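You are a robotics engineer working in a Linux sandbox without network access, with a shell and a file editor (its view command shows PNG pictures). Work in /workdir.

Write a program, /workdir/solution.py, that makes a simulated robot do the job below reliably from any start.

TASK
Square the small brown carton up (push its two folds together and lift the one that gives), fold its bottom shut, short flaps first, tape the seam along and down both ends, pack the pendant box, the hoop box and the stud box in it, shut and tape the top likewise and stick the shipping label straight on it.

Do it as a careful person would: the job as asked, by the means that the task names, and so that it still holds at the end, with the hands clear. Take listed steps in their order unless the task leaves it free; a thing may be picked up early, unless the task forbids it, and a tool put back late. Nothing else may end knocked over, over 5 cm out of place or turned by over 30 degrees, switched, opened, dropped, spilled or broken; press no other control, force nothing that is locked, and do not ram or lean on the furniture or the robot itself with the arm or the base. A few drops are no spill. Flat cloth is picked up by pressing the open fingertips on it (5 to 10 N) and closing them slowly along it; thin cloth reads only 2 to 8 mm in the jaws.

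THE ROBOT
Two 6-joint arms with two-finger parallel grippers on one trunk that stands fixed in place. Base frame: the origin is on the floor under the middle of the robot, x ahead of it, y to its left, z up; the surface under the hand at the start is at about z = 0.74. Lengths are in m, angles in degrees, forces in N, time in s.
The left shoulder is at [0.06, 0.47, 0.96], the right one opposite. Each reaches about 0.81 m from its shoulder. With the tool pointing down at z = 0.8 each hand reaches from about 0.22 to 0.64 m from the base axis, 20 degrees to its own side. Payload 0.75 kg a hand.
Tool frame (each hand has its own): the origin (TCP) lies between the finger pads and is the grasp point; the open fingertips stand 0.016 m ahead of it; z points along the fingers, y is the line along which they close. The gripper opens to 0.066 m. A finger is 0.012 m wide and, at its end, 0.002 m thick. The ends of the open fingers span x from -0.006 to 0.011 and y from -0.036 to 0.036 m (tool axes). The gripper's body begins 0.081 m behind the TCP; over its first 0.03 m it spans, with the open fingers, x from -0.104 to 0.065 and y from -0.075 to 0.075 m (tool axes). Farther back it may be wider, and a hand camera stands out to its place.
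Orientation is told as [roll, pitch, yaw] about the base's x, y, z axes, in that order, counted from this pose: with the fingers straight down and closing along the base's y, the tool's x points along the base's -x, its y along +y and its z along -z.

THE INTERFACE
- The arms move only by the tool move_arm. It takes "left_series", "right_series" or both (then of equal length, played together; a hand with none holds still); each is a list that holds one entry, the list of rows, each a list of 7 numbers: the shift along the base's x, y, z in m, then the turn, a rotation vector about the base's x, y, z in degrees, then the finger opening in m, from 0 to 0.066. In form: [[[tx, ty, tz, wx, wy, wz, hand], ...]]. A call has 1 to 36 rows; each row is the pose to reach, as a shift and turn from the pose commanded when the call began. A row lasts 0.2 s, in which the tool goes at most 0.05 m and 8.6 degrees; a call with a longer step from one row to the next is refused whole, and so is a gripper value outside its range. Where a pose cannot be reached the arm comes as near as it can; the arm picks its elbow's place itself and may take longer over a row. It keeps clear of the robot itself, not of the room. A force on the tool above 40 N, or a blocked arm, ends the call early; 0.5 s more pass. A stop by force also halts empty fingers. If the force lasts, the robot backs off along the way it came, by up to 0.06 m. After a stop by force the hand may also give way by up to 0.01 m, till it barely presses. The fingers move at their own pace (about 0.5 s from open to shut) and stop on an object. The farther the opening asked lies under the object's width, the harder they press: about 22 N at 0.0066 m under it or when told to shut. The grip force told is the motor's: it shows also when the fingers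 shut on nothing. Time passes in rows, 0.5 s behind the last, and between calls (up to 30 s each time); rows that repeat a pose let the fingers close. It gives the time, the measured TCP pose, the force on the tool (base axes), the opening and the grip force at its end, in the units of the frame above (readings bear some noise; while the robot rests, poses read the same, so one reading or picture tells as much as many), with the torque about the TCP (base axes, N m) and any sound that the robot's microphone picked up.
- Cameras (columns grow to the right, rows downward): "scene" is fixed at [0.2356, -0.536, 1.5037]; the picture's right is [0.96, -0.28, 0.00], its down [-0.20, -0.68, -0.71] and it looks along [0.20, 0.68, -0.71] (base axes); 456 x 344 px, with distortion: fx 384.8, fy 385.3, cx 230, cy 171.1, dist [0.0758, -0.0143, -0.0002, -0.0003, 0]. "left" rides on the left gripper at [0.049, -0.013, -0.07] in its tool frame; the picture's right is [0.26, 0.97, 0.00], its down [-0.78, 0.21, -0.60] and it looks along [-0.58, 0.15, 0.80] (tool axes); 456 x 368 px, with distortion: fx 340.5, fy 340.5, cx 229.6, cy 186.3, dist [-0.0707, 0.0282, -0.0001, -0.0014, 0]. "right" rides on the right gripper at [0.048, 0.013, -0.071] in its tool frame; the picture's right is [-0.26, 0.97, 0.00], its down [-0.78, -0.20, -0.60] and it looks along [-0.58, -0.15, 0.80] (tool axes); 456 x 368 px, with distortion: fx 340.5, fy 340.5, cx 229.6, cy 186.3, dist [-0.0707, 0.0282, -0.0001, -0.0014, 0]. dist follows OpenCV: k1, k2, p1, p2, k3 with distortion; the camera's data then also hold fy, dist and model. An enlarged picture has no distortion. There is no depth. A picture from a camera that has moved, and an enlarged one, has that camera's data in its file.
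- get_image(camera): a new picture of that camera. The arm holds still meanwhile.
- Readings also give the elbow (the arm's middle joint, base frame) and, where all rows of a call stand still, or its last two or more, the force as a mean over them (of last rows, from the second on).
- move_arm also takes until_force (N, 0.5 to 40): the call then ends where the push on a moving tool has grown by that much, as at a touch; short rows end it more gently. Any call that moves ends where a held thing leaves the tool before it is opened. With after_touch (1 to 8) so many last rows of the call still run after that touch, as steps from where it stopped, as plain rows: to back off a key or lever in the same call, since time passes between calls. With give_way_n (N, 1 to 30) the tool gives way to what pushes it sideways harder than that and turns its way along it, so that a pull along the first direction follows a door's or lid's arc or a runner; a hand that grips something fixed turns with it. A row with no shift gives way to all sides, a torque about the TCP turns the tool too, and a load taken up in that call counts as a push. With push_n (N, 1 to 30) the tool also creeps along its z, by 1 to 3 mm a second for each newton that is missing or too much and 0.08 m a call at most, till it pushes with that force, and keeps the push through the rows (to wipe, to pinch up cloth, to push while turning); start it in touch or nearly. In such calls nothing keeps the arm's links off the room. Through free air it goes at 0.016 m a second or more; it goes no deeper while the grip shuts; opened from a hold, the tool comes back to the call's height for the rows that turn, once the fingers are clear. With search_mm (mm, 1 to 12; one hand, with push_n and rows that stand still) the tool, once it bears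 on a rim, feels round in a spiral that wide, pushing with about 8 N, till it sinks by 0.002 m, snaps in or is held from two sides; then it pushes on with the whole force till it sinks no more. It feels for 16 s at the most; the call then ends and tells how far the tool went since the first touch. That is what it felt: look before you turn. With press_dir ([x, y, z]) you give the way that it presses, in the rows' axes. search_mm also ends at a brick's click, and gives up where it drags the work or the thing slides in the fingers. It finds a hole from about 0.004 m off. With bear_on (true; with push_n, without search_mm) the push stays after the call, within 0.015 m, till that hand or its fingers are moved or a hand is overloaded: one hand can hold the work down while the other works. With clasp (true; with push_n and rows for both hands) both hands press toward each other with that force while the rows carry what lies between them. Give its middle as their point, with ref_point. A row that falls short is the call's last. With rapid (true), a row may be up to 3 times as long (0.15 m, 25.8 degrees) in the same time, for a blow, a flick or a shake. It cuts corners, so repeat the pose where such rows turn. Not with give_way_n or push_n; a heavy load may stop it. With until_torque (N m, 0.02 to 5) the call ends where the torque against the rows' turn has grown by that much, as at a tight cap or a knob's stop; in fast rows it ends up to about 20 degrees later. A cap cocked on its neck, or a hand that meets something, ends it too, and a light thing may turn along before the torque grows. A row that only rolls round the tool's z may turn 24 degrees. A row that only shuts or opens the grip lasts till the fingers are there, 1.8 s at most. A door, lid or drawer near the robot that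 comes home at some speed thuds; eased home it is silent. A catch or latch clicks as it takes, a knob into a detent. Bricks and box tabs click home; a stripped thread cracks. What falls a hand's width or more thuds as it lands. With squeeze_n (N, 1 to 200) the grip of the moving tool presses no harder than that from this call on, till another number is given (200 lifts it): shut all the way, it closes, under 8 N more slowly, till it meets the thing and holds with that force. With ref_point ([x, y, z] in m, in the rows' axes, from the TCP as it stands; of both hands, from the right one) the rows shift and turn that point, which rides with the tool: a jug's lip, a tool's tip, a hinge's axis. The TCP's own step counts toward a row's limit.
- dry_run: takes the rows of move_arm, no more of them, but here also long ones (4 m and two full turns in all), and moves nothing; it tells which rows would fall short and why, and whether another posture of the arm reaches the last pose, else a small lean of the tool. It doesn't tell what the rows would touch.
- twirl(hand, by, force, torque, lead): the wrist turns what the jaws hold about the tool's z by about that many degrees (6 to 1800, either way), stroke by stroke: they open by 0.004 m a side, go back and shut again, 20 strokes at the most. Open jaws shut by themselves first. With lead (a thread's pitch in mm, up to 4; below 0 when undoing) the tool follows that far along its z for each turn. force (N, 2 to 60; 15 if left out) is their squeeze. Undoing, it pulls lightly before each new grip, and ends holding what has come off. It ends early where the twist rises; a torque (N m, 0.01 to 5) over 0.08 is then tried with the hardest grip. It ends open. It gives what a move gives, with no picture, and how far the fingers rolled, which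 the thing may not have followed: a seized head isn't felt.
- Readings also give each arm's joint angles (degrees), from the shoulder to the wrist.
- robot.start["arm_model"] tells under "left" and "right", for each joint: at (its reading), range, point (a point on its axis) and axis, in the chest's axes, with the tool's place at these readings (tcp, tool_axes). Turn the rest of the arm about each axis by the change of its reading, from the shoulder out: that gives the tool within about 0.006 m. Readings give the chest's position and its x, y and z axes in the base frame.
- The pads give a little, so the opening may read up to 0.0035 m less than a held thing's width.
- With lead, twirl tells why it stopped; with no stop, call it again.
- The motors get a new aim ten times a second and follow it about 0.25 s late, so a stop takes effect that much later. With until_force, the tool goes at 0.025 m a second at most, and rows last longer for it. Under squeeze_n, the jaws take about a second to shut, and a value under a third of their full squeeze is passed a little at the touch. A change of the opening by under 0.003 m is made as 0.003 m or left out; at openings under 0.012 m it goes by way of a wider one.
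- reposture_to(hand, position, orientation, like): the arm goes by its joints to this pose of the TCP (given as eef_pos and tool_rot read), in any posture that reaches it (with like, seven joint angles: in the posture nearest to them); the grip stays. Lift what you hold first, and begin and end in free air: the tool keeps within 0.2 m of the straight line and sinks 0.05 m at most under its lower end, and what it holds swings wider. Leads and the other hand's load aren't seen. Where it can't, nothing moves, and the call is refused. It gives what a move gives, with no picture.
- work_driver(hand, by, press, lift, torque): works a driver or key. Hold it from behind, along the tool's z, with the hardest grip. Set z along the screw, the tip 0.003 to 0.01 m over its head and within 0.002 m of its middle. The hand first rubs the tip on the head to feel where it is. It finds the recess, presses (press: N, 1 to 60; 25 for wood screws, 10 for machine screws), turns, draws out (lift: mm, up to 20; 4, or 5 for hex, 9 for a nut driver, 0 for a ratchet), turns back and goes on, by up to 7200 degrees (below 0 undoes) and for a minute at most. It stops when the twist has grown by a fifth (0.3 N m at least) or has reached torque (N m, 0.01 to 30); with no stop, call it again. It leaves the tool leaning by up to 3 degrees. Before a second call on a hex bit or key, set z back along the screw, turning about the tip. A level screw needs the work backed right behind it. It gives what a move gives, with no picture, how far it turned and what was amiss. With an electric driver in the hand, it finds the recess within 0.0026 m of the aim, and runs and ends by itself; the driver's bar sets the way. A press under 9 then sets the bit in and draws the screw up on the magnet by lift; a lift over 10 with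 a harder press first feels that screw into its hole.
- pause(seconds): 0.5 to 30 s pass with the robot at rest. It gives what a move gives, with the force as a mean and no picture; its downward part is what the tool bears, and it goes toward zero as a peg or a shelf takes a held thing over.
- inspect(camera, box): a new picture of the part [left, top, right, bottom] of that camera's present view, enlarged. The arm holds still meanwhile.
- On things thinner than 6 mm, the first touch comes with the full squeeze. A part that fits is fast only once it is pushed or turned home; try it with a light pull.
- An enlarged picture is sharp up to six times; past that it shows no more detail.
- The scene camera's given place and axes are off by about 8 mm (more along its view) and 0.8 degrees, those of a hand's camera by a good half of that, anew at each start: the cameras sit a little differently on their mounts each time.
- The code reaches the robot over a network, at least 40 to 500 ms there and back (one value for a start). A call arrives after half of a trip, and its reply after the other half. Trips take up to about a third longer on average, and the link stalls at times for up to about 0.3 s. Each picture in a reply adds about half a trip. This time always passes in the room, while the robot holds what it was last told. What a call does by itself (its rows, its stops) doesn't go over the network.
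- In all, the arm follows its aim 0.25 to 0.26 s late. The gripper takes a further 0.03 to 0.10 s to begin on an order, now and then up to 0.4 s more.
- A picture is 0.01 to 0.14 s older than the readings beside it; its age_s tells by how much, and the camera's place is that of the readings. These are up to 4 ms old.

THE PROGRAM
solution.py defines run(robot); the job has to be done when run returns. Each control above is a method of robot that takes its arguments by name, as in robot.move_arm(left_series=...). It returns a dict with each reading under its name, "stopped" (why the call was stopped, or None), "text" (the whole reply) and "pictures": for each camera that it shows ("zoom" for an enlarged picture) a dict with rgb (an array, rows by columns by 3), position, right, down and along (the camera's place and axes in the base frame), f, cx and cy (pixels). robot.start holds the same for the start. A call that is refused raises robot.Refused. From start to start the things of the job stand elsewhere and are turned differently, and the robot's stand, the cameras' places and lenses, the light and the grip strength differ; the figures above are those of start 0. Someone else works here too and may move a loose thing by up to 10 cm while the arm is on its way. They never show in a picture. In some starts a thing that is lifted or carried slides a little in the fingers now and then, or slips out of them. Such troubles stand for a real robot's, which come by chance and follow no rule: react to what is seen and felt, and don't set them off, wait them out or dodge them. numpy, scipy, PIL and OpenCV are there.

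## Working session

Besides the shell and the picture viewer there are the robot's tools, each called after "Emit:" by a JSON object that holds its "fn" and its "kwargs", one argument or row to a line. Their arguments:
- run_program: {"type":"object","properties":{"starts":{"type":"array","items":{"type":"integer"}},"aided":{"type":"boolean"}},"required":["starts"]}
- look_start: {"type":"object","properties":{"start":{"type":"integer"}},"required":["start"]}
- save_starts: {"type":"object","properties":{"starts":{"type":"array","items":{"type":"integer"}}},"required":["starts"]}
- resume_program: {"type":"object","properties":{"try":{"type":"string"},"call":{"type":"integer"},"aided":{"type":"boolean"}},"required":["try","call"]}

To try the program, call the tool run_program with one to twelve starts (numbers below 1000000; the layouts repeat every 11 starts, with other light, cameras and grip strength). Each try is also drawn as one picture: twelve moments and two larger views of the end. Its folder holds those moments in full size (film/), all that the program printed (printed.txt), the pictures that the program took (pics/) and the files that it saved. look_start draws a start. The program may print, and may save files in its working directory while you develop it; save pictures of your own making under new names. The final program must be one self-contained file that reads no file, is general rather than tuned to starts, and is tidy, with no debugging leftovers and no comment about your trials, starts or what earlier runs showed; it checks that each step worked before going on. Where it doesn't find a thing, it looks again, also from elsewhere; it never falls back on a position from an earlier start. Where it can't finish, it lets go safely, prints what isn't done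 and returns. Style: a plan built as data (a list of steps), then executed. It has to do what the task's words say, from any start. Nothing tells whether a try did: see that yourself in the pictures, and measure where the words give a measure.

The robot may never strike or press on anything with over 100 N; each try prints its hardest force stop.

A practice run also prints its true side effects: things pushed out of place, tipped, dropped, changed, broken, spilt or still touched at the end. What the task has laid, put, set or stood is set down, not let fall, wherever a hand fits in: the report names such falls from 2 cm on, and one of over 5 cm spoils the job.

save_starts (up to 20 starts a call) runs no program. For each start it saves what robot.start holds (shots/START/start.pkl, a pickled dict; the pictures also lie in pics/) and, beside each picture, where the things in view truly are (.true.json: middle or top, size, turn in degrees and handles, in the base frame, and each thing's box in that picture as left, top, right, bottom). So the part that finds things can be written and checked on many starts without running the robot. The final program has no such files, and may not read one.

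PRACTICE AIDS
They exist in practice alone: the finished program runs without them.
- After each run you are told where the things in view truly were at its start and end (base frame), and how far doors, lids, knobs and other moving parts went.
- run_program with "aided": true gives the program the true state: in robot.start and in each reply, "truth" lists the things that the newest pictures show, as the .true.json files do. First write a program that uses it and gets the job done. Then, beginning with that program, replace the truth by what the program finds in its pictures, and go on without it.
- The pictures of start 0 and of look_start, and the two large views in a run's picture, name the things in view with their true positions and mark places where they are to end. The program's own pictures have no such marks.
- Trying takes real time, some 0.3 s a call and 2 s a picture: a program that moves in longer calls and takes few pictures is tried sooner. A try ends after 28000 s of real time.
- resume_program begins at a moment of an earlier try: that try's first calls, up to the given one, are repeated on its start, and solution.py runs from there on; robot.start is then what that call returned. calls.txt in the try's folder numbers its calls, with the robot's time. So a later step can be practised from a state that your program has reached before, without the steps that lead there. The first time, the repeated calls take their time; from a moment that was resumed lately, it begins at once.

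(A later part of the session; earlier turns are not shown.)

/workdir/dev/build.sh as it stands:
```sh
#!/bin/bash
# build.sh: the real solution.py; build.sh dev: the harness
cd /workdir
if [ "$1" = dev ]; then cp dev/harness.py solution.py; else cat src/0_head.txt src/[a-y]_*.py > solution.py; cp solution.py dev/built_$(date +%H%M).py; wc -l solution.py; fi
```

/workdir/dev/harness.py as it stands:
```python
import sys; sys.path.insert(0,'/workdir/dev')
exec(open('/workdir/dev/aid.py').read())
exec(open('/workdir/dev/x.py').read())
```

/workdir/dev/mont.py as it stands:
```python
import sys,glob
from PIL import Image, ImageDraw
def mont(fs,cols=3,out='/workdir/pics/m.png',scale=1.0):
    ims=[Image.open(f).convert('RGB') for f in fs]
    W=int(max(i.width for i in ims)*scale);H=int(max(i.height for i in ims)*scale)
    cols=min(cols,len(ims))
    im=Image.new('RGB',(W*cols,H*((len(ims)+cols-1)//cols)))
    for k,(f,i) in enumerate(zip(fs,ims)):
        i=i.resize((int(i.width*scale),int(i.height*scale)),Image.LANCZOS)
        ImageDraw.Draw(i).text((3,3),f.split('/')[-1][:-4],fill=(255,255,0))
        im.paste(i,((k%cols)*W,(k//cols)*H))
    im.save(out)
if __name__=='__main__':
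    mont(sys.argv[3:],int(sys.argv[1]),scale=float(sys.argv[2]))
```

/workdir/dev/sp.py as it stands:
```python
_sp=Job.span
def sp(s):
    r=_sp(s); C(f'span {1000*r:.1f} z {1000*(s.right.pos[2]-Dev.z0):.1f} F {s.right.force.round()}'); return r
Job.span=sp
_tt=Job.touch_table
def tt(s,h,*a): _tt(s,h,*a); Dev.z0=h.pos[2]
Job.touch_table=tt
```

Emit:
{"fn": "run_program", "kwargs": {
  "starts": [1080,1081,1082,1083,1084,1085]
}}

```text
start 1080: the program ran to its end; ended at 1301 s after 916 calls; force stops 0; side effects: none; picture: runs/165_start1080/film.png
truly, at the start (base frame, m): small brown carton middle [0.449, 0.245, 0.742], turned -64.0 degrees; pendant box middle [0.477, -0.168, 0.757], turned 6.0 degrees; small brown carton inside top [0.413, 0.228, 0.819], turned -64.0 degrees; hoop box middle [0.354, 0.016, 0.757], turned -90.0 degrees; stud box middle [0.539, -0.058, 0.757], turned -76.0 degrees; shipping label middle [0.619, -0.081, 0.815], turned -91.0 degrees; small brown carton left bottom flap middle [0.366, 0.233, 0.748], turned to 0.0 degrees (shut 90.0, open 0.0); small brown carton front bottom flap middle [0.373, 0.209, 0.742], turned to -0.0 degrees (shut 90.0, open 0.0); small brown carton left wall middle [0.438, 0.268, 0.748], turned to 2.0 degrees (shut 90.0, open 0.0); small brown carton back bottom flap middle [0.438, 0.074, 0.751], turned to 0.0 degrees (shut 90.0, open 0.0); small brown carton left top flap middle [0.51, 0.303, 0.748], turned to 0.0 degrees (shut 90.0, open 0.0); small brown carton back wall middle [0.514, 0.11, 0.751], turned to 178.0 degrees (shut 90.0, open 0.0); small brown carton front top flap middle [0.524, 0.282, 0.742], turned to -0.0 degrees (shut 90.0, open 0.0); small brown carton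 back top flap middle [0.589, 0.147, 0.751], turned to 0.0 degrees (shut 90.0, open 0.0); red tape gun middle [0.504, 0.504, 0.769], turned 10.0 degrees; label feeder middle [0.657, -0.082, 0.777], turned -91.0 degrees
truly, at the end (base frame, m): shipping label middle [0.378, 0.129, 0.835], turned -12.0 degrees; red tape gun middle [0.505, 0.507, 0.769], turned 16.0 degrees; small brown carton left wall middle [0.434, 0.221, 0.787], turned to 89.8 degrees (shut 90.0, open 0.0); small brown carton left top flap middle [0.427, 0.184, 0.829], turned to 89.9 degrees (shut 90.0, open 0.0); small brown carton back top flap middle [0.377, 0.128, 0.833], turned to 90.2 degrees (shut 90.0, open 0.0); small brown carton back wall middle [0.34, 0.135, 0.787], turned to 90.2 degrees (shut 90.0, open 0.0); small brown carton front top flap middle [0.453, 0.114, 0.833], turned to 90.2 degrees (shut 90.0, open 0.0)
truly, parts that move: small brown carton left bottom flap turns from 90 (shut) to 0 (open) degrees: 0 at the start, 0 to 94.7 on the way, 89.7 at the end; small brown carton front bottom flap turns from 90 (shut) to 0 (open) degrees: -0 at the start, -1 to 90.3 on the way, 90 at the end; small brown carton left wall turns from 90 (shut) to 0 (open) degrees: 2 at the start, 2 to 135 on the way, 89.8 at the end; small brown carton back bottom flap turns from 90 (shut) to 0 (open) degrees: 0 at the start, -0.1 to 90.3 on the way, 90 at the end; small brown carton left top flap turns from 90 (shut) to 0 (open) degrees: 0 at the start, 0 to 94.2 on the way, 89.9 at the end; small brown carton back wall turns from 90 (shut) to 0 (open) degrees: 178 at the start, 45 to 178 on the way, 90.2 at the end; small brown carton front top flap turns from 90 (shut) to 0 (open) degrees: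 -0 at the start, -1.9 to 90.3 on the way, 90.2 at the end; small brown carton back top flap turns from 90 (shut) to 0 (open) degrees: 0 at the start, -1.6 to 90.3 on the way, 90.2 at the end
lift_fold: the fold of the carton has not risen
lift_fold: the fold of the carton has not risen
overbend: the right hand cannot reach [0.35  0.116 0.856]

start 1081: the program ran to its end; ended at 1257 s after 848 calls; force stops 0; side effects: none; picture: runs/165_start1081/film.png
truly, at the start (base frame, m): pendant box middle [0.304, -0.074, 0.757], turned 21.0 degrees; small brown carton inside top [0.486, 0.291, 0.819], turned -127.0 degrees; hoop box middle [0.433, -0.074, 0.757], turned -76.0 degrees; stud box middle [0.525, -0.069, 0.757], turned 97.0 degrees; shipping label middle [0.609, -0.041, 0.815], turned -96.0 degrees; small brown carton back bottom flap middle [0.36, 0.198, 0.751], turned to 0.0 degrees (shut 90.0, open 0.0); small brown carton right top flap middle [0.476, 0.079, 0.744], turned to -0.0 degrees (shut 90.0, open 0.0); small brown carton right wall middle [0.412, 0.127, 0.744], turned to 2.0 degrees (shut 90.0, open 0.0); small brown carton back wall middle [0.427, 0.147, 0.751], turned to 178.0 degrees (shut 90.0, open 0.0); small brown carton front bottom flap middle [0.45, 0.317, 0.742], turned to -0.0 degrees (shut 90.0, open 0.0); small brown carton back top flap middle [0.494, 0.097, 0.751], turned to 0.0 degrees (shut 90.0, open 0.0); small brown carton left bottom flap middle [0.469, 0.335, 0.748], turned to 0.0 degrees (shut 90.0, open 0.0); small brown carton left wall middle [0.532, 0.287, 0.748], turned to 2.0 degrees (shut 90.0, open 0.0); label feeder middle [0.647, -0.046, 0.777], turned -96.0 degrees; small brown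 carton front top flap middle [0.584, 0.217, 0.742], turned to -0.0 degrees (shut 90.0, open 0.0); small brown carton left top flap middle [0.596, 0.239, 0.748], turned to 0.0 degrees (shut 90.0, open 0.0)
truly, at the end (base frame, m): small brown carton middle [0.465, 0.117, 0.787], turned -91.0 degrees; shipping label middle [0.349, 0.115, 0.835], turned 3.0 degrees; red tape gun middle [0.46, 0.504, 0.769], turned 15.0 degrees; small brown carton left wall middle [0.39, 0.219, 0.787], turned to 89.5 degrees (shut 90.0, open 0.0); small brown carton left top flap middle [0.389, 0.181, 0.829], turned to 89.9 degrees (shut 90.0, open 0.0); small brown carton back top flap middle [0.35, 0.117, 0.833], turned to 90.2 degrees (shut 90.0, open 0.0); small brown carton back wall middle [0.311, 0.118, 0.787], turned to 90.5 degrees (shut 90.0, open 0.0); small brown carton front top flap middle [0.427, 0.118, 0.833], turned to 90.1 degrees (shut 90.0, open 0.0)
truly, parts that move: small brown carton back bottom flap turns from 90 (shut) to 0 (open) degrees: 0 at the start, 0 to 90.3 on the way, 90 at the end; small brown carton right top flap turns from 90 (shut) to 0 (open) degrees: -0 at the start, -0 to 93.9 on the way, 89.9 at the end; small brown carton right wall turns from 90 (shut) to 0 (open) degrees: 2 at the start, 2 to 135 on the way, 89.5 at the end; small brown carton back wall turns from 90 (shut) to 0 (open) degrees: 178 at the start, 45 to 178 on the way, 90.5 at the end; small brown carton front bottom flap turns from 90 (shut) to 0 (open) degrees: -0 at the start, -0 to 90.3 on the way, 89.9 at the end; small brown carton back top flap turns from 90 (shut) to 0 (open) degrees: 0 at the start, -0.4 to 90.3 on the way, 90.2 at the end; small brown carton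 left bottom flap turns from 90 (shut) to 0 (open) degrees: 0 at the start, 0 to 95.1 on the way, 89.7 at the end; small brown carton left wall turns from 90 (shut) to 0 (open) degrees: 2 at the start, 2 to 135 on the way, 89.5 at the end

start 1082: the program ran to its end; ended at 1515 s after 1056 calls; force stops 0; side effects: none; picture: runs/165_start1082/film.png
truly, at the start (base frame, m): pendant box middle [0.44, 0.081, 0.757], turned 13.0 degrees; small brown carton inside top [0.391, 0.392, 0.818], turned -127.0 degrees; hoop box middle [0.287, -0.03, 0.757], turned 49.0 degrees; stud box middle [0.482, -0.109, 0.757], turned 145.0 degrees; shipping label middle [0.594, 0.053, 0.815], turned -101.0 degrees; small brown carton back bottom flap middle [0.266, 0.298, 0.751], turned to 0.0 degrees (shut 90.0, open 0.0); small brown carton back wall middle [0.334, 0.248, 0.751], turned to 178.0 degrees (shut 90.0, open 0.0); small brown carton front bottom flap middle [0.356, 0.418, 0.742], turned to 0.0 degrees (shut 90.0, open 0.0); small brown carton right wall middle [0.318, 0.228, 0.744], turned to 2.0 degrees (shut 90.0, open 0.0); small brown carton left bottom flap middle [0.374, 0.436, 0.748], turned to 0.0 degrees (shut 90.0, open 0.0); small brown carton left wall middle [0.438, 0.388, 0.748], turned to 2.0 degrees (shut 90.0, open 0.0); small brown carton back top flap middle [0.401, 0.198, 0.751], turned to 0.0 degrees (shut 90.0, open 0.0); small brown carton front top flap middle [0.49, 0.318, 0.742], turned to 0.0 degrees (shut 90.0, open 0.0); small brown carton left top flap middle [0.502, 0.341, 0.748], turned to 0.0 degrees (shut 90.0, open 0.0); black fan pendant middle [0.505, -0.215, 0.77], turned -90.0 degrees; gold fan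 pendant middle [0.541, -0.215, 0.77], turned -90.0 degrees
truly, at the end (base frame, m): small brown carton middle [0.48, -0.086, 0.787], turned -90.0 degrees; shipping label middle [0.365, -0.086, 0.835], turned 179.0 degrees; red tape gun middle [0.412, 0.601, 0.769], turned 3.0 degrees
truly, parts that move: small brown carton back bottom flap turns from 90 (shut) to 0 (open) degrees: 0 at the start, -1.3 to 90.3 on the way, 90 at the end; small brown carton back wall turns from 90 (shut) to 0 (open) degrees: 178 at the start, 45 to 178 on the way, 90.4 at the end; small brown carton front bottom flap turns from 90 (shut) to 0 (open) degrees: 0 at the start, -1.5 to 90.3 on the way, 90 at the end; small brown carton right wall turns from 90 (shut) to 0 (open) degrees: 2 at the start, 2 to 135 on the way, 89.6 at the end; small brown carton left bottom flap turns from 90 (shut) to 0 (open) degrees: 0 at the start, -0.5 to 94.6 on the way, 89.7 at the end; small brown carton left wall turns from 90 (shut) to 0 (open) degrees: 2 at the start, 2 to 135 on the way, 89.6 at the end; small brown carton back top flap turns from 90 (shut) to 0 (open) degrees: 0 at the start, -1 to 90.3 on the way, 90.2 at the end; small brown carton front top flap turns from 90 (shut) to 0 (open) degrees: 0 at the start, -1.8 to 90.3 on the way, 90.1 at the end
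slide_blank: the flat carton does not slide into place
lift_fold: the carton is not to be seen

start 1083: the program ran to its end; ended at 1655 s after 922 calls; force stops 0; side effects: none; picture: runs/165_start1083/film.png
truly, at the start (base frame, m): pendant box middle [0.284, -0.09, 0.757], turned -120.0 degrees; small brown carton inside top [0.28, 0.275, 0.818], turned -90.0 degrees; hoop box middle [0.411, -0.108, 0.757], turned -144.0 degrees; stud box middle [0.503, 0.13, 0.757], turned 129.0 degrees; shipping label middle [0.513, -0.05, 0.815], turned -90.0 degrees; small brown carton left wall middle [0.32, 0.3, 0.748], turned to 2.0 degrees (shut 90.0, open 0.0); small brown carton left top flap middle [0.4, 0.3, 0.748], turned to 0.0 degrees (shut 90.0, open 0.0); small brown carton front top flap middle [0.404, 0.275, 0.742], turned to 0.0 degrees (shut 90.0, open 0.0); small brown carton back wall middle [0.32, 0.125, 0.751], turned to 178.0 degrees (shut 90.0, open 0.0); small brown carton back top flap middle [0.404, 0.125, 0.751], turned to 0.0 degrees (shut 90.0, open 0.0); small brown carton left bottom flap middle [0.24, 0.3, 0.748], turned to 0.0 degrees (shut 90.0, open 0.0); small brown carton front bottom flap middle [0.236, 0.275, 0.742], turned to 0.0 degrees (shut 90.0, open 0.0); small brown carton right wall middle [0.32, 0.1, 0.744], turned to 2.0 degrees (shut 90.0, open 0.0); small brown carton right top flap middle [0.4, 0.1, 0.744], turned to -0.0 degrees (shut 90.0, open 0.0); small brown carton back bottom flap middle [0.236, 0.125, 0.751], turned to 0.0 degrees (shut 90.0, open 0.0); label feeder middle [0.551, -0.05, 0.777], turned -90.0 degrees
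truly, at the end (base frame, m): small brown carton middle [0.475, 0.105, 0.787], turned -101.0 degrees; shipping label middle [0.364, 0.13, 0.835], turned -11.0 degrees; red tape gun middle [0.358, 0.508, 0.769], turned 16.0 degrees; small brown carton left wall middle [0.42, 0.22, 0.787], turned to 89.5 degrees (shut 90.0, open 0.0); small brown carton left top flap middle [0.413, 0.182, 0.829], turned to 89.9 degrees (shut 90.0, open 0.0); hook bar middle [0.447, -0.52, 0.748], turned -90.0 degrees; small brown carton back top flap middle [0.362, 0.127, 0.833], turned to 90.3 degrees (shut 90.0, open 0.0); small brown carton back wall middle [0.324, 0.134, 0.787], turned to 90.5 degrees (shut 90.0, open 0.0); small brown carton front top flap middle [0.438, 0.113, 0.833], turned to 90.1 degrees (shut 90.0, open 0.0)
truly, parts that move: small brown carton left wall turns from 90 (shut) to 0 (open) degrees: 2 at the start, 2 to 135 on the way, 89.5 at the end; small brown carton left top flap turns from 90 (shut) to 0 (open) degrees: 0 at the start, 0 to 95.1 on the way, 89.9 at the end; small brown carton front top flap turns from 90 (shut) to 0 (open) degrees: 0 at the start, -0.6 to 90.3 on the way, 90.1 at the end; small brown carton back wall turns from 90 (shut) to 0 (open) degrees: 178 at the start, 45 to 178 on the way, 90.5 at the end; small brown carton back top flap turns from 90 (shut) to 0 (open) degrees: 0 at the start, -0.8 to 90.3 on the way, 90.3 at the end; small brown carton left bottom flap turns from 90 (shut) to 0 (open) degrees: 0 at the start, 0 to 97.6 on the way, 89.7 at the end; small brown carton front bottom flap turns from 90 (shut) to 0 (open) degrees: 0 at the start, -1.2 to 90.3 on the way, 90 at the end; small brown carton right wall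 turns from 90 (shut) to 0 (open) degrees: 2 at the start, 2 to 135 on the way, 89.5 at the end
take_gun: stopped in row 15 (left hand): the held thing left the tool; the commanded pose is now the measured one

start 1084: the program ran to its end; ended at 1263 s after 869 calls; force stops 0; side effects: none; picture: runs/165_start1084/film.png
truly, at the start (base frame, m): pendant box middle [0.326, -0.148, 0.757], turned -89.0 degrees; small brown carton inside top [0.464, 0.245, 0.818], turned -84.0 degrees; hoop box middle [0.521, -0.03, 0.757], turned 5.0 degrees; stud box middle [0.41, -0.189, 0.757], turned -104.0 degrees; shipping label middle [0.622, -0.084, 0.815], turned -106.0 degrees; small brown carton back bottom flap middle [0.434, 0.091, 0.751], turned to 0.0 degrees (shut 90.0, open 0.0); small brown carton front bottom flap middle [0.42, 0.24, 0.742], turned to 0.0 degrees (shut 90.0, open 0.0); small brown carton left bottom flap middle [0.421, 0.266, 0.748], turned to 0.0 degrees (shut 90.0, open 0.0); small brown carton back wall middle [0.518, 0.099, 0.751], turned to 178.0 degrees (shut 90.0, open 0.0); small brown carton left wall middle [0.501, 0.274, 0.748], turned to 2.0 degrees (shut 90.0, open 0.0); small brown carton back top flap middle [0.601, 0.107, 0.751], turned to 0.0 degrees (shut 90.0, open 0.0); hook bar middle [0.547, -0.52, 0.748], turned -90.0 degrees; small brown carton left top flap middle [0.58, 0.281, 0.748], turned to 0.0 degrees (shut 90.0, open 0.0); small brown carton front top flap middle [0.587, 0.257, 0.742], turned to 0.0 degrees (shut 90.0, open 0.0)
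truly, at the end (base frame, m): small brown carton middle [0.477, 0.109, 0.787], turned -100.0 degrees; shipping label middle [0.365, 0.133, 0.835], turned -9.0 degrees; red tape gun middle [0.456, 0.505, 0.769], turned 17.0 degrees; small brown carton left wall middle [0.42, 0.222, 0.787], turned to 89.6 degrees (shut 90.0, open 0.0); small brown carton left top flap middle [0.413, 0.185, 0.829], turned to 89.9 degrees (shut 90.0, open 0.0); small brown carton back top flap middle [0.364, 0.129, 0.833], turned to 90.2 degrees (shut 90.0, open 0.0); small brown carton back wall middle [0.326, 0.136, 0.787], turned to 90.4 degrees (shut 90.0, open 0.0); small brown carton front top flap middle [0.44, 0.116, 0.833], turned to 90.2 degrees (shut 90.0, open 0.0)
truly, parts that move: small brown carton back bottom flap turns from 90 (shut) to 0 (open) degrees: 0 at the start, 0 to 90.3 on the way, 90 at the end; small brown carton front bottom flap turns from 90 (shut) to 0 (open) degrees: 0 at the start, -0.5 to 90.3 on the way, 90 at the end; small brown carton left bottom flap turns from 90 (shut) to 0 (open) degrees: 0 at the start, 0 to 95.5 on the way, 89.7 at the end; small brown carton back wall turns from 90 (shut) to 0 (open) degrees: 178 at the start, 45 to 178 on the way, 90.4 at the end; small brown carton left wall turns from 90 (shut) to 0 (open) degrees: 2 at the start, 2 to 135 on the way, 89.6 at the end; small brown carton back top flap turns from 90 (shut) to 0 (open) degrees: 0 at the start, -0.9 to 90.3 on the way, 90.2 at the end; small brown carton left top flap turns from 90 (shut) to 0 (open) degrees: 0 at the start, 0 to 96.4 on the way, 89.9 at the end; small brown carton front top flap turns from 90 (shut) to 0 (open) degrees: 0 at the start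, -1.1 to 90.3 on the way, 90.2 at the end
pack: stopped in row 2 (right hand): the held thing left the tool; the commanded pose is now the measured one

start 1085: the program ran to its end; ended at 1255 s after 883 calls; force stops 0; side effects: none; picture: runs/165_start1085/film.png
truly, at the start (base frame, m): pendant box middle [0.26, -0.044, 0.757], turned 0.0 degrees; small brown carton inside top [0.33, 0.275, 0.818], turned -90.0 degrees; hoop box middle [0.549, 0.082, 0.757], turned -180.0 degrees; stud box middle [0.413, -0.146, 0.757], turned 34.0 degrees; shipping label middle [0.563, -0.05, 0.815], turned -90.0 degrees; small brown carton left wall middle [0.37, 0.3, 0.748], turned to 2.0 degrees (shut 90.0, open 0.0); small brown carton left bottom flap middle [0.29, 0.3, 0.748], turned to 0.0 degrees (shut 90.0, open 0.0); small brown carton left top flap middle [0.45, 0.3, 0.748], turned to 0.0 degrees (shut 90.0, open 0.0); small brown carton front bottom flap middle [0.286, 0.275, 0.742], turned to 0.0 degrees (shut 90.0, open 0.0); small brown carton front top flap middle [0.454, 0.275, 0.742], turned to 0.0 degrees (shut 90.0, open 0.0); small brown carton back wall middle [0.37, 0.125, 0.751], turned to 178.0 degrees (shut 90.0, open 0.0); small brown carton back bottom flap middle [0.286, 0.125, 0.751], turned to 0.0 degrees (shut 90.0, open 0.0); small brown carton back top flap middle [0.454, 0.125, 0.751], turned to 0.0 degrees (shut 90.0, open 0.0); small brown carton right wall middle [0.37, 0.1, 0.744], turned to 2.0 degrees (shut 90.0, open 0.0); small brown carton right top flap middle [0.45, 0.1, 0.744], turned to -0.0 degrees (shut 90.0, open 0.0); red tape gun middle [0.404, 0.504, 0.769], turned 10.0 degrees
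truly, at the end (base frame, m): small brown carton middle [0.466, 0.112, 0.787], turned -100.0 degrees; shipping label middle [0.351, 0.131, 0.835], turned -9.0 degrees; red tape gun middle [0.406, 0.503, 0.769], turned 17.0 degrees; small brown carton left wall middle [0.408, 0.225, 0.787], turned to 89.6 degrees (shut 90.0, open 0.0); small brown carton left top flap middle [0.402, 0.188, 0.829], turned to 90.0 degrees (shut 90.0, open 0.0); small brown carton back top flap middle [0.352, 0.131, 0.833], turned to 90.3 degrees (shut 90.0, open 0.0); small brown carton back wall middle [0.315, 0.138, 0.787], turned to 90.4 degrees (shut 90.0, open 0.0); hook bar middle [0.497, -0.52, 0.748], turned -90.0 degrees; small brown carton front top flap middle [0.429, 0.119, 0.833], turned to 90.2 degrees (shut 90.0, open 0.0)
truly, parts that move: small brown carton left wall turns from 90 (shut) to 0 (open) degrees: 2 at the start, 2 to 135 on the way, 89.6 at the end; small brown carton left bottom flap turns from 90 (shut) to 0 (open) degrees: 0 at the start, 0 to 96.5 on the way, 89.7 at the end; small brown carton left top flap turns from 90 (shut) to 0 (open) degrees: 0 at the start, 0 to 97 on the way, 90 at the end; small brown carton front bottom flap turns from 90 (shut) to 0 (open) degrees: 0 at the start, 0 to 90.3 on the way, 90 at the end; small brown carton front top flap turns from 90 (shut) to 0 (open) degrees: 0 at the start, -0.5 to 90.3 on the way, 90.2 at the end; small brown carton back wall turns from 90 (shut) to 0 (open) degrees: 178 at the start, 45 to 178 on the way, 90.4 at the end; small brown carton back bottom flap turns from 90 (shut) to 0 (open) degrees: 0 at the start, 0 to 90.3 on the way, 90 at the end; small brown carton back top flap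 turns from 90 (shut) to 0 (open) degrees: 0 at the start, -2.2 to 90.3 on the way, 90.3 at the end
```

```bash
cd /workdir && python3 dev/judge.py '165_*' && cp pics/m.png pics/j165.png; for s in 1080 1082; do ls runs/165_start$s/pics | grep png | awk -F_ '$1>130 && $1<480' | sed 's/.png//' | tr '\n' ' '; echo; echo; done
```

```text
135_zoom 136_right 138_zoom 139_right 153_zoom 154_right 156_zoom 157_right 170_zoom 171_right 175_zoom 177_zoom 178_left 187_zoom 188_left 191_zoom 192_left 200_zoom 201_left 238_zoom 239_right 247_zoom 280_zoom 281_right 289_zoom 323_zoom 324_right 350_zoom 358_zoom 371_zoom 376_zoom 385_zoom 386_left 387_right 400_zoom 401_left 402_right 415_zoom 416_right 424_zoom 425_right 432_zoom 433_right 452_zoom 458_zoom 470_zoom 476_zoom 

137_right 143_zoom 144_left 157_zoom 158_left 166_zoom 167_right 180_zoom 181_right 184_zoom 186_left 189_zoom 190_left 199_zoom 200_left 202_zoom 203_left 212_zoom 213_left 216_zoom 217_left 225_zoom 226_left 229_zoom 230_left 238_zoom 239_left 242_zoom 243_left 251_zoom 252_left 255_zoom 256_left 264_zoom 265_left 269_zoom 272_zoom 273_left 281_zoom 282_left 285_zoom 286_left 294_zoom 295_left 332_zoom 333_right 341_zoom 342_zoom 345_left 351_right 356_zoom 357_left 366_zoom 367_left 401_zoom 402_right 424_zoom 433_zoom 446_zoom 451_zoom 459_zoom 460_left 461_right 476_zoom 477_left 478_right 
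```

View /workdir/pics/j165.png

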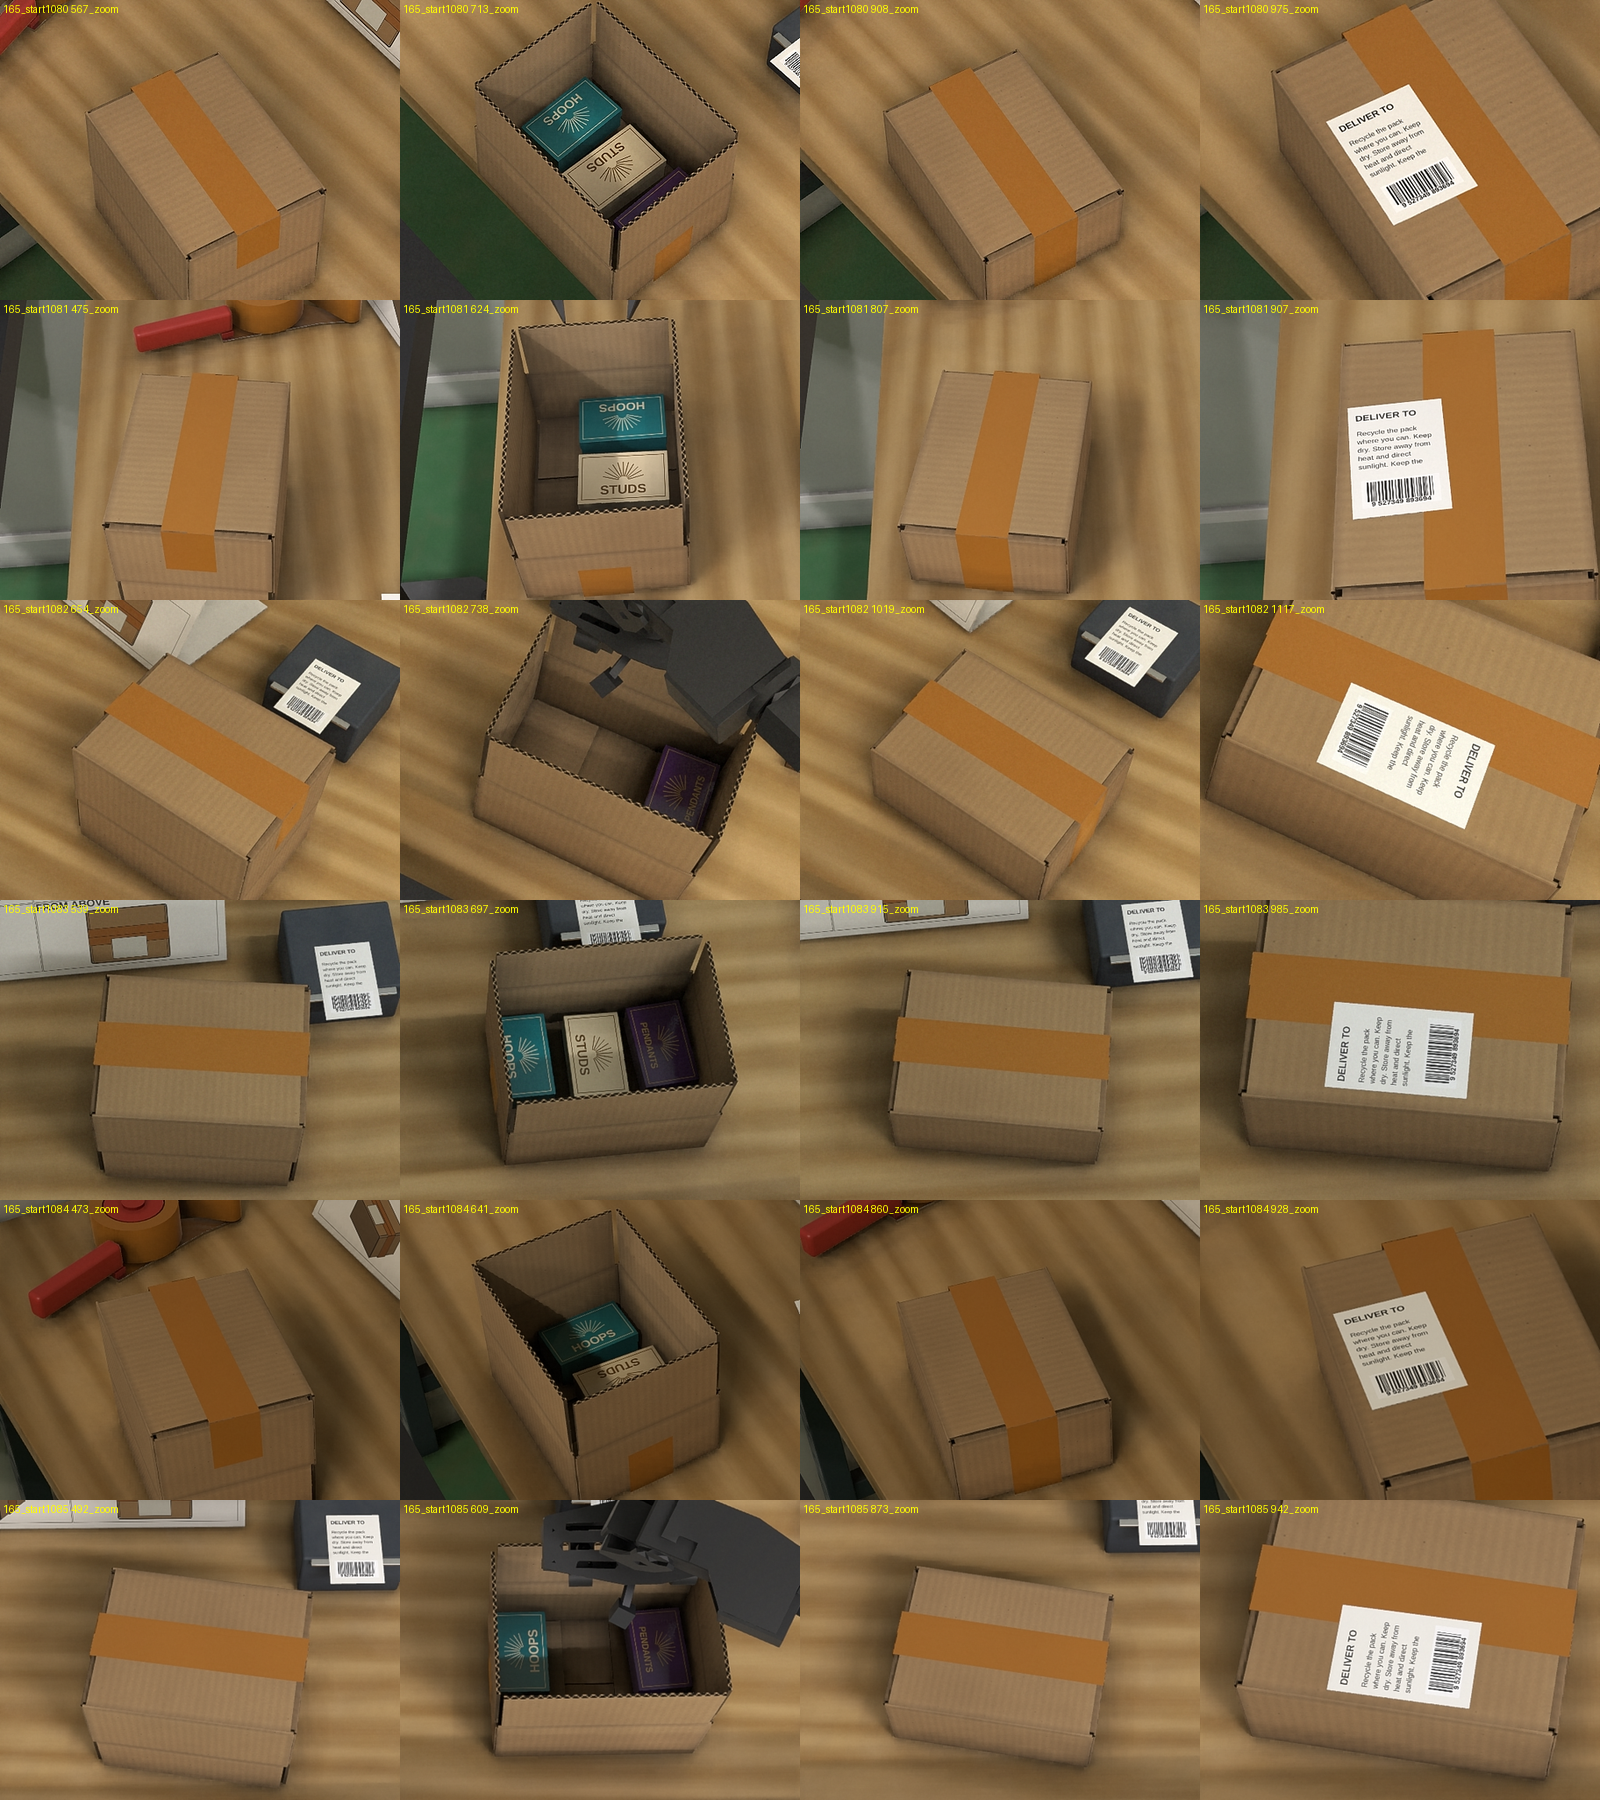

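```bash
cd /workdir && A=runs/165_start1080/pics; B=runs/165_start1082/pics; python3 dev/mont.py 5 0.68 $A/{200_zoom,238_zoom,239_right,247_zoom,280_zoom,289_zoom,323_zoom,324_right,350_zoom,358_zoom}.png $B/{184_zoom,199_zoom,212_zoom,225_zoom,238_zoom,251_zoom,264_zoom,269_zoom,281_zoom,294_zoom,332_zoom,333_right,341_zoom,356_zoom,401_zoom}.png
```

```text
(no output)
```

View /workdir/pics/m.png

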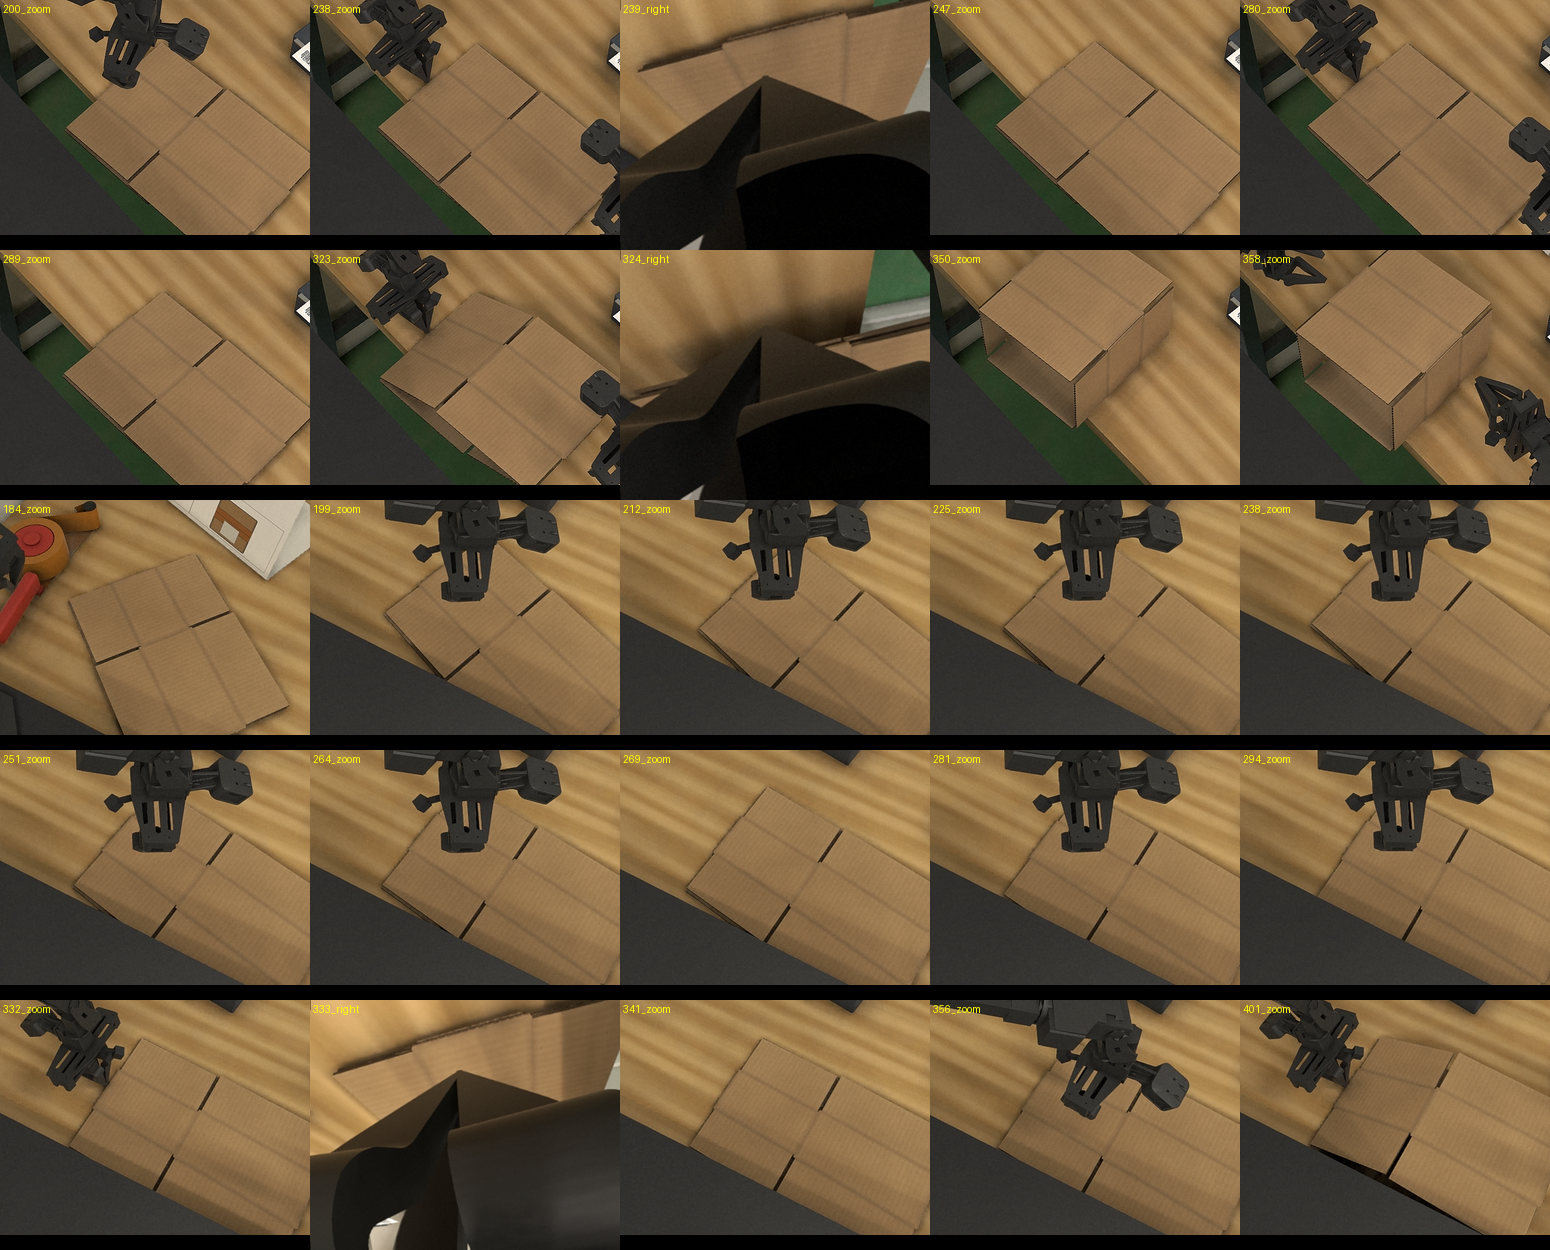

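```bash
cd /workdir && cat dev/lf.py; diff <(sed -n '/def lift_fold/,/def overbend/p' dev/solution_155.py) <(sed -n '/def lift_fold/,/def overbend/p' dev/solution_165.py); sed -n '/def touch(/,/^    def [a-z_]*(/p;/def settle(/,/^    def [a-z_]*(/p' src/a_motion.py; grep -n "def by_tip" -A6 src/a_motion.py; grep -n "def tilt" -A6 src/a_motion.py; grep -n "def lag" -A5 src/a_motion.py
```

```text
UNTIL=S_('lift_fold'); Dev.attempts=1
def attempt(self,lean,up,rlean=15):
    bot,left,right,blank=self.bot,self.left,self.right,self.blank
    bot.call('get_image',camera='scene'); blank.values=true_values(blank); self.note(blank)
    yaw,u=blank.values[2],blank.axes[:,0]
    self.touch_table(left,blank.centre-0.112*u,tilt(yaw,lean,180))
    self.touch_table(right,blank.centre+0.27*u,tilt(yaw+180,rlean))
    z0=right.pos[2]; height=z0+up
    bot.go(right,(at_height(right.p,height),))
    self.feel(right,-u,height); z1=right.pos[2]
    hinge=right.pos+TIP*right.R[:,2]-0.015*u-arc(2,u,2*HALF_WIDE)
    def at(rise): return by_tip(hinge+arc(rise,u,2*HALF_WIDE)+np.clip((rise-35)/30,0,1)*(0.009*u-0.003*UP),tilt(yaw+180,rlean+rise/4))
    span=lambda:norm(right.pos+TIP*right.rot[:,2]-left.pos-TIP*left.rot[:,2])
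    s0=span(); true_lean=lambda h:np.degrees(np.arccos(-h.rot[2,2]))
    l0,r0=true_lean(left),true_lean(right)
    bot.go(right,*map(at,(10,20,30)),step=0.01)
    C(f'TRY lean {lean} ({l0:.1f}) up {up*1000:.1f} got {1000*(z1-z0):.1f} rlean {r0:.1f} span {1000*(span()-s0):.1f} F {right.force.round()}')
    phi=true_carton()[2]
    bot.go(right,*map(at,(20,10,4)),step=0.02); bot.fly(right,(right.p+0.04*u+0.03*UP,)); bot.fly(left,(left.p-0.02*u+0.04*UP,))
    C('   after')
    return true_carton()[2]>2.6
def lift_fold(self):
    for c in COMBOS:
        if attempt(self,*c): break
Job.lift_fold=lift_fold
2c2
<         """Pushes the folds together and lifts the right one, which gives."""
---
>         """Pushes the folds together and lifts the right one, which gives; the two folds then come nearer to each other."""
11c11,12
<         height = right.pos[2] + 0.005
---
>         height = right.pos[2] + FOLD_LEVELS[self.lifts % len(FOLD_LEVELS)]
>         self.lifts += 1
14c15
<         hinge = right.pos + TIP * right.R[:, 2] - 0.015 * u - arc(2, u, 2 * HALF_WIDE)
---
>         hinge, flat = right.pos + TIP * right.R[:, 2] - 0.015 * u - arc(2, u, 2 * HALF_WIDE), self.span()
20c21,25
<         bot.go(right, *map(at, (10, 20, 30, 40, 50, 60, 70, 77)), step=0.01)
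---
>         bot.go(right, *map(at, (10, 20, 30, 40)), step=0.01)
>         if self.span() > flat - 0.007:
>             bot.go(right, *map(at, (30, 20, 10, 4)), (at(4)[0] + 0.04 * u,), step=0.02)
>             raise Failed('the fold of the carton does not give')
>         bot.go(right, *map(at, (50, 60, 70, 77)), step=0.01)
    def settle(self, goals, most=0.02):
        """Aims beyond the goals till the hands are truly there."""
        for _ in range(3):
            if max(norm(h.pos - goal) for h, goal in goals.items()) > 0.0015:
                self.play({h: [(goal + np.clip(h.p - h.pos, -most, most),)] for h, goal in goals.items()})

    def track(self, hand, poses, most=0.015, **options):
    def touch(self, hand, direction, distance):
        """Steps along a direction till something stands in the way."""
        push = -hand.force @ direction
        for _ in range(int(distance / 0.003)):
            before = hand.pos
            self.shift(hand, 0.003 * direction)
            push, earlier = -hand.force @ direction, push
            if (hand.pos - before) @ direction < 0.0006 and push > earlier + 3:
                return True
        return False
96:def by_tip(tip, axes, opening=None):
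97-    """The pose that puts the fingertips at a place."""
98-    return tip - TIP * axes[:, 2], axes, opening
99-
100-
101-# ---------------------------------------------------------------- arms
102-
91:def tilt(course, lean, roll=0):
92-    """The tool leaning from straight down to point along a course; roll 0 has the camera below."""
93-    return spin(course) @ pitch(-lean) @ DOWN @ spin(roll)
94-
95-
96-def by_tip(tip, axes, opening=None):
97-    """The pose that puts the fingertips at a place."""
160:    def lag(self):
161-        return self.pos - self.p
162-
163-    def chain(self, q):
164-        base = spin(-self.sign * q[0])
165-        elbow = self.shoulder + base @ pitch(q[1]) @ [UPPER_ARM[0], 0, UPPER_ARM[1]]
```

```bash
cd /workdir && cat > dev/x.py <<'E'
exec(open('/workdir/dev/sp.py').read())
UNTIL=S_('lift_fold'); Dev.verbose=('lift_fold',); Dev.attempts=4
E
dev/build.sh dev
```

```text
(no output)
```

Emit:
{"fn": "run_program", "kwargs": {
  "starts": [1080,1082],
  "aided": true
}}

```text
start 1080: the program ran to its end; ended at 291 s after 225 calls; force stops 0; side effects: none; picture: runs/166_start1080/film.png
truly, at the start (base frame, m): small brown carton middle [0.449, 0.245, 0.742], turned -64.0 degrees; pendant box middle [0.477, -0.168, 0.757], turned 6.0 degrees; small brown carton inside top [0.413, 0.228, 0.819], turned -64.0 degrees; hoop box middle [0.354, 0.016, 0.757], turned -90.0 degrees; stud box middle [0.539, -0.058, 0.757], turned -76.0 degrees; shipping label middle [0.619, -0.081, 0.815], turned -91.0 degrees; small brown carton left bottom flap middle [0.366, 0.233, 0.748], turned to 0.0 degrees (shut 90.0, open 0.0); small brown carton front bottom flap middle [0.373, 0.209, 0.742], turned to -0.0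 degrees (shut 90.0, open 0.0); small brown carton left wall middle [0.438, 0.268, 0.748], turned to 2.0 degrees (shut 90.0, open 0.0); small brown carton back bottom flap middle [0.438, 0.074, 0.751], turned to 0.0 degrees (shut 90.0, open 0.0); small brown carton left top flap middle [0.51, 0.303, 0.748], turned to 0.0 degrees (shut 90.0, open 0.0); small brown carton back wall middle [0.514, 0.11, 0.751], turned to 178.0 degrees (shut 90.0, open 0.0); small brown carton front top flap middle [0.524, 0.282, 0.742], turned to -0.0 degrees (shut 90.0, open 0.0); small brown carton back top flap middle [0.589, 0.147, 0.751], turned to 0.0 degrees (shut 90.0, open 0.0); red tape gun middle [0.504, 0.504, 0.769], turned 10.0 degrees; label feeder middle [0.657, -0.082, 0.777], turned -91.0 degrees
truly, at the end (base frame, m): small brown carton middle [0.366, 0.047, 0.742], turned -88.0 degrees; small brown carton inside top [0.326, 0.045, 0.818], turned -88.0 degrees; hoop box middle [0.364, -0.385, 0.757], turned -90.0 degrees; stud box middle [0.363, -0.496, 0.757], turned -91.0 degrees; shipping label middle [0.619, -0.081, 0.815], turned -91.0 degrees; small brown carton left wall middle [0.365, 0.08, 0.778], turned to 25.4 degrees (shut 90.0, open 0.0); small brown carton left bottom flap middle [0.285, 0.077, 0.778], turned to 0.0 degrees (shut 90.0, open 0.0); small brown carton left top flap middle [0.445, 0.082, 0.778], turned to 0.0 degrees (shut 90.0, open 0.0); small brown carton front bottom flap middle [0.282, 0.044, 0.742], turned to 0.3 degrees (shut 90.0, open 0.0); small brown carton front top flap middle [0.45, 0.049, 0.742], turned to 0.1 degrees (shut 90.0, open 0.0); small brown carton right wall middle [0.371, -0.122, 0.774], turned to 25.4 degrees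 (shut 90.0, open 0.0); small brown carton back wall middle [0.37, -0.089, 0.81], turned to 154.6 degrees (shut 90.0, open 0.0); small brown carton right bottom flap middle [0.291, -0.124, 0.774], turned to 0.0 degrees (shut 90.0, open 0.0); small brown carton right top flap middle [0.451, -0.119, 0.774], turned to -0.0 degrees (shut 90.0, open 0.0); small brown carton back bottom flap middle [0.286, -0.091, 0.81], turned to 0.0 degrees (shut 90.0, open 0.0); small brown carton back top flap middle [0.454, -0.086, 0.81], turned to 0.0 degrees (shut 90.0, open 0.0)
truly, parts that move: small brown carton left bottom flap turns from 90 (shut) to 0 (open) degrees: 0 at the start, 0 to 0 on the way, 0 at the end; small brown carton front bottom flap turns from 90 (shut) to 0 (open) degrees: -0 at the start, -0 to 0.3 on the way, 0.3 at the end; small brown carton left wall turns from 90 (shut) to 0 (open) degrees: 2 at the start, 2 to 79.3 on the way, 25.4 at the end; small brown carton back bottom flap turns from 90 (shut) to 0 (open) degrees: 0 at the start, 0 to 0 on the way, 0 at the end; small brown carton left top flap turns from 90 (shut) to 0 (open) degrees: 0 at the start, 0 to 0 on the way, 0 at the end; small brown carton back wall turns from 90 (shut) to 0 (open) degrees: 178 at the start, 100.8 to 178 on the way, 154.6 at the end; small brown carton front top flap turns from 90 (shut) to 0 (open) degrees: -0 at the start, -0 to 0.1 on the way, 0.1 at the end; small brown carton back top flap turns from 90 (shut) to 0 (open) degrees: 0 at the start, 0 to 0 on the way, 0 at the end
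END t 291

start 1082: the program ran to its end; ended at 332 s after 249 calls; force stops 0; side effects: order carton left is still touched; picture: runs/166_start1082/film.png
truly, at the start (base frame, m): pendant box middle [0.44, 0.081, 0.757], turned 13.0 degrees; small brown carton inside top [0.391, 0.392, 0.818], turned -127.0 degrees; hoop box middle [0.287, -0.03, 0.757], turned 49.0 degrees; stud box middle [0.482, -0.109, 0.757], turned 145.0 degrees; shipping label middle [0.594, 0.053, 0.815], turned -101.0 degrees; small brown carton back bottom flap middle [0.266, 0.298, 0.751], turned to 0.0 degrees (shut 90.0, open 0.0); small brown carton back wall middle [0.334, 0.248, 0.751], turned to 178.0 degrees (shut 90.0, open 0.0); small brown carton front bottom flap middle [0.356, 0.418, 0.742], turned to 0.0 degrees (shut 90.0, open 0.0); small brown carton right wall middle [0.318, 0.228, 0.744], turned to 2.0 degrees (shut 90.0, open 0.0); small brown carton left bottom flap middle [0.374, 0.436, 0.748], turned to 0.0 degrees (shut 90.0, open 0.0); small brown carton left wall middle [0.438, 0.388, 0.748], turned to 2.0 degrees (shut 90.0, open 0.0); small brown carton back top flap middle [0.401, 0.198, 0.751], turned to 0.0 degrees (shut 90.0, open 0.0); small brown carton front top flap middle [0.49, 0.318, 0.742], turned to 0.0 degrees (shut 90.0, open 0.0); small brown carton left top flap middle [0.502, 0.341, 0.748], turned to 0.0 degrees (shut 90.0, open 0.0); black fan pendant middle [0.505, -0.215, 0.77], turned -90.0 degrees; gold fan pendant middle [0.541, -0.215, 0.77], turned -90.0 degrees
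truly, at the end (base frame, m): small brown carton middle [0.325, 0.045, 0.742], turned -97.0 degrees; pendant box middle [0.317, -0.38, 0.757], turned 90.0 degrees; small brown carton inside top [0.285, 0.049, 0.819], turned -97.0 degrees; shipping label middle [0.594, 0.053, 0.815], turned -101.0 degrees; small brown carton left wall middle [0.328, 0.078, 0.778], turned to 25.3 degrees (shut 90.0, open 0.0); small brown carton left top flap middle [0.408, 0.068, 0.778], turned to 0.0 degrees (shut 90.0, open 0.0); small brown carton left bottom flap middle [0.249, 0.087, 0.778], turned to 0.0 degrees (shut 90.0, open 0.0); small brown carton front top flap middle [0.408, 0.035, 0.742], turned to 0.1 degrees (shut 90.0, open 0.0); small brown carton front bottom flap middle [0.241, 0.054, 0.742], turned to 0.2 degrees (shut 90.0, open 0.0); small brown carton right wall middle [0.306, -0.123, 0.774], turned to 25.3 degrees (shut 90.0, open 0.0); small brown carton back wall middle [0.309, -0.09, 0.81], turned to 154.7 degrees (shut 90.0, open 0.0); small brown carton right bottom flap middle [0.226, -0.114, 0.774], turned to -0.0 degrees (shut 90.0, open 0.0); small brown carton right top flap middle [0.385, -0.132, 0.774], turned to -0.0 degrees (shut 90.0, open 0.0); small brown carton back bottom flap middle [0.226, -0.08, 0.81], turned to 0.0 degrees (shut 90.0, open 0.0); small brown carton back top flap middle [0.393, -0.1, 0.81], turned to 0.0 degrees (shut 90.0, open 0.0); black fan pendant middle [0.505, -0.215, 0.77], turned -90.0 degrees
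truly, parts that move: small brown carton back bottom flap turns from 90 (shut) to 0 (open) degrees: 0 at the start, 0 to 0 on the way, 0 at the end; small brown carton back wall turns from 90 (shut) to 0 (open) degrees: 178 at the start, 100.4 to 178 on the way, 154.7 at the end; small brown carton front bottom flap turns from 90 (shut) to 0 (open) degrees: 0 at the start, 0 to 0.2 on the way, 0.2 at the end; small brown carton right wall turns from 90 (shut) to 0 (open) degrees: 2 at the start, 2 to 79.6 on the way, 25.3 at the end; small brown carton left bottom flap turns from 90 (shut) to 0 (open) degrees: 0 at the start, 0 to 0 on the way, 0 at the end; small brown carton left wall turns from 90 (shut) to 0 (open) degrees: 2 at the start, 2 to 79.6 on the way, 25.3 at the end; small brown carton back top flap turns from 90 (shut) to 0 (open) degrees: 0 at the start, 0 to 0 on the way, 0 at the end; small brown carton front top flap turns from 90 (shut) to 0 (open) degrees: 0 at the start, 0 to 0.1 on the way, 0.1 at the end
END t 332
```

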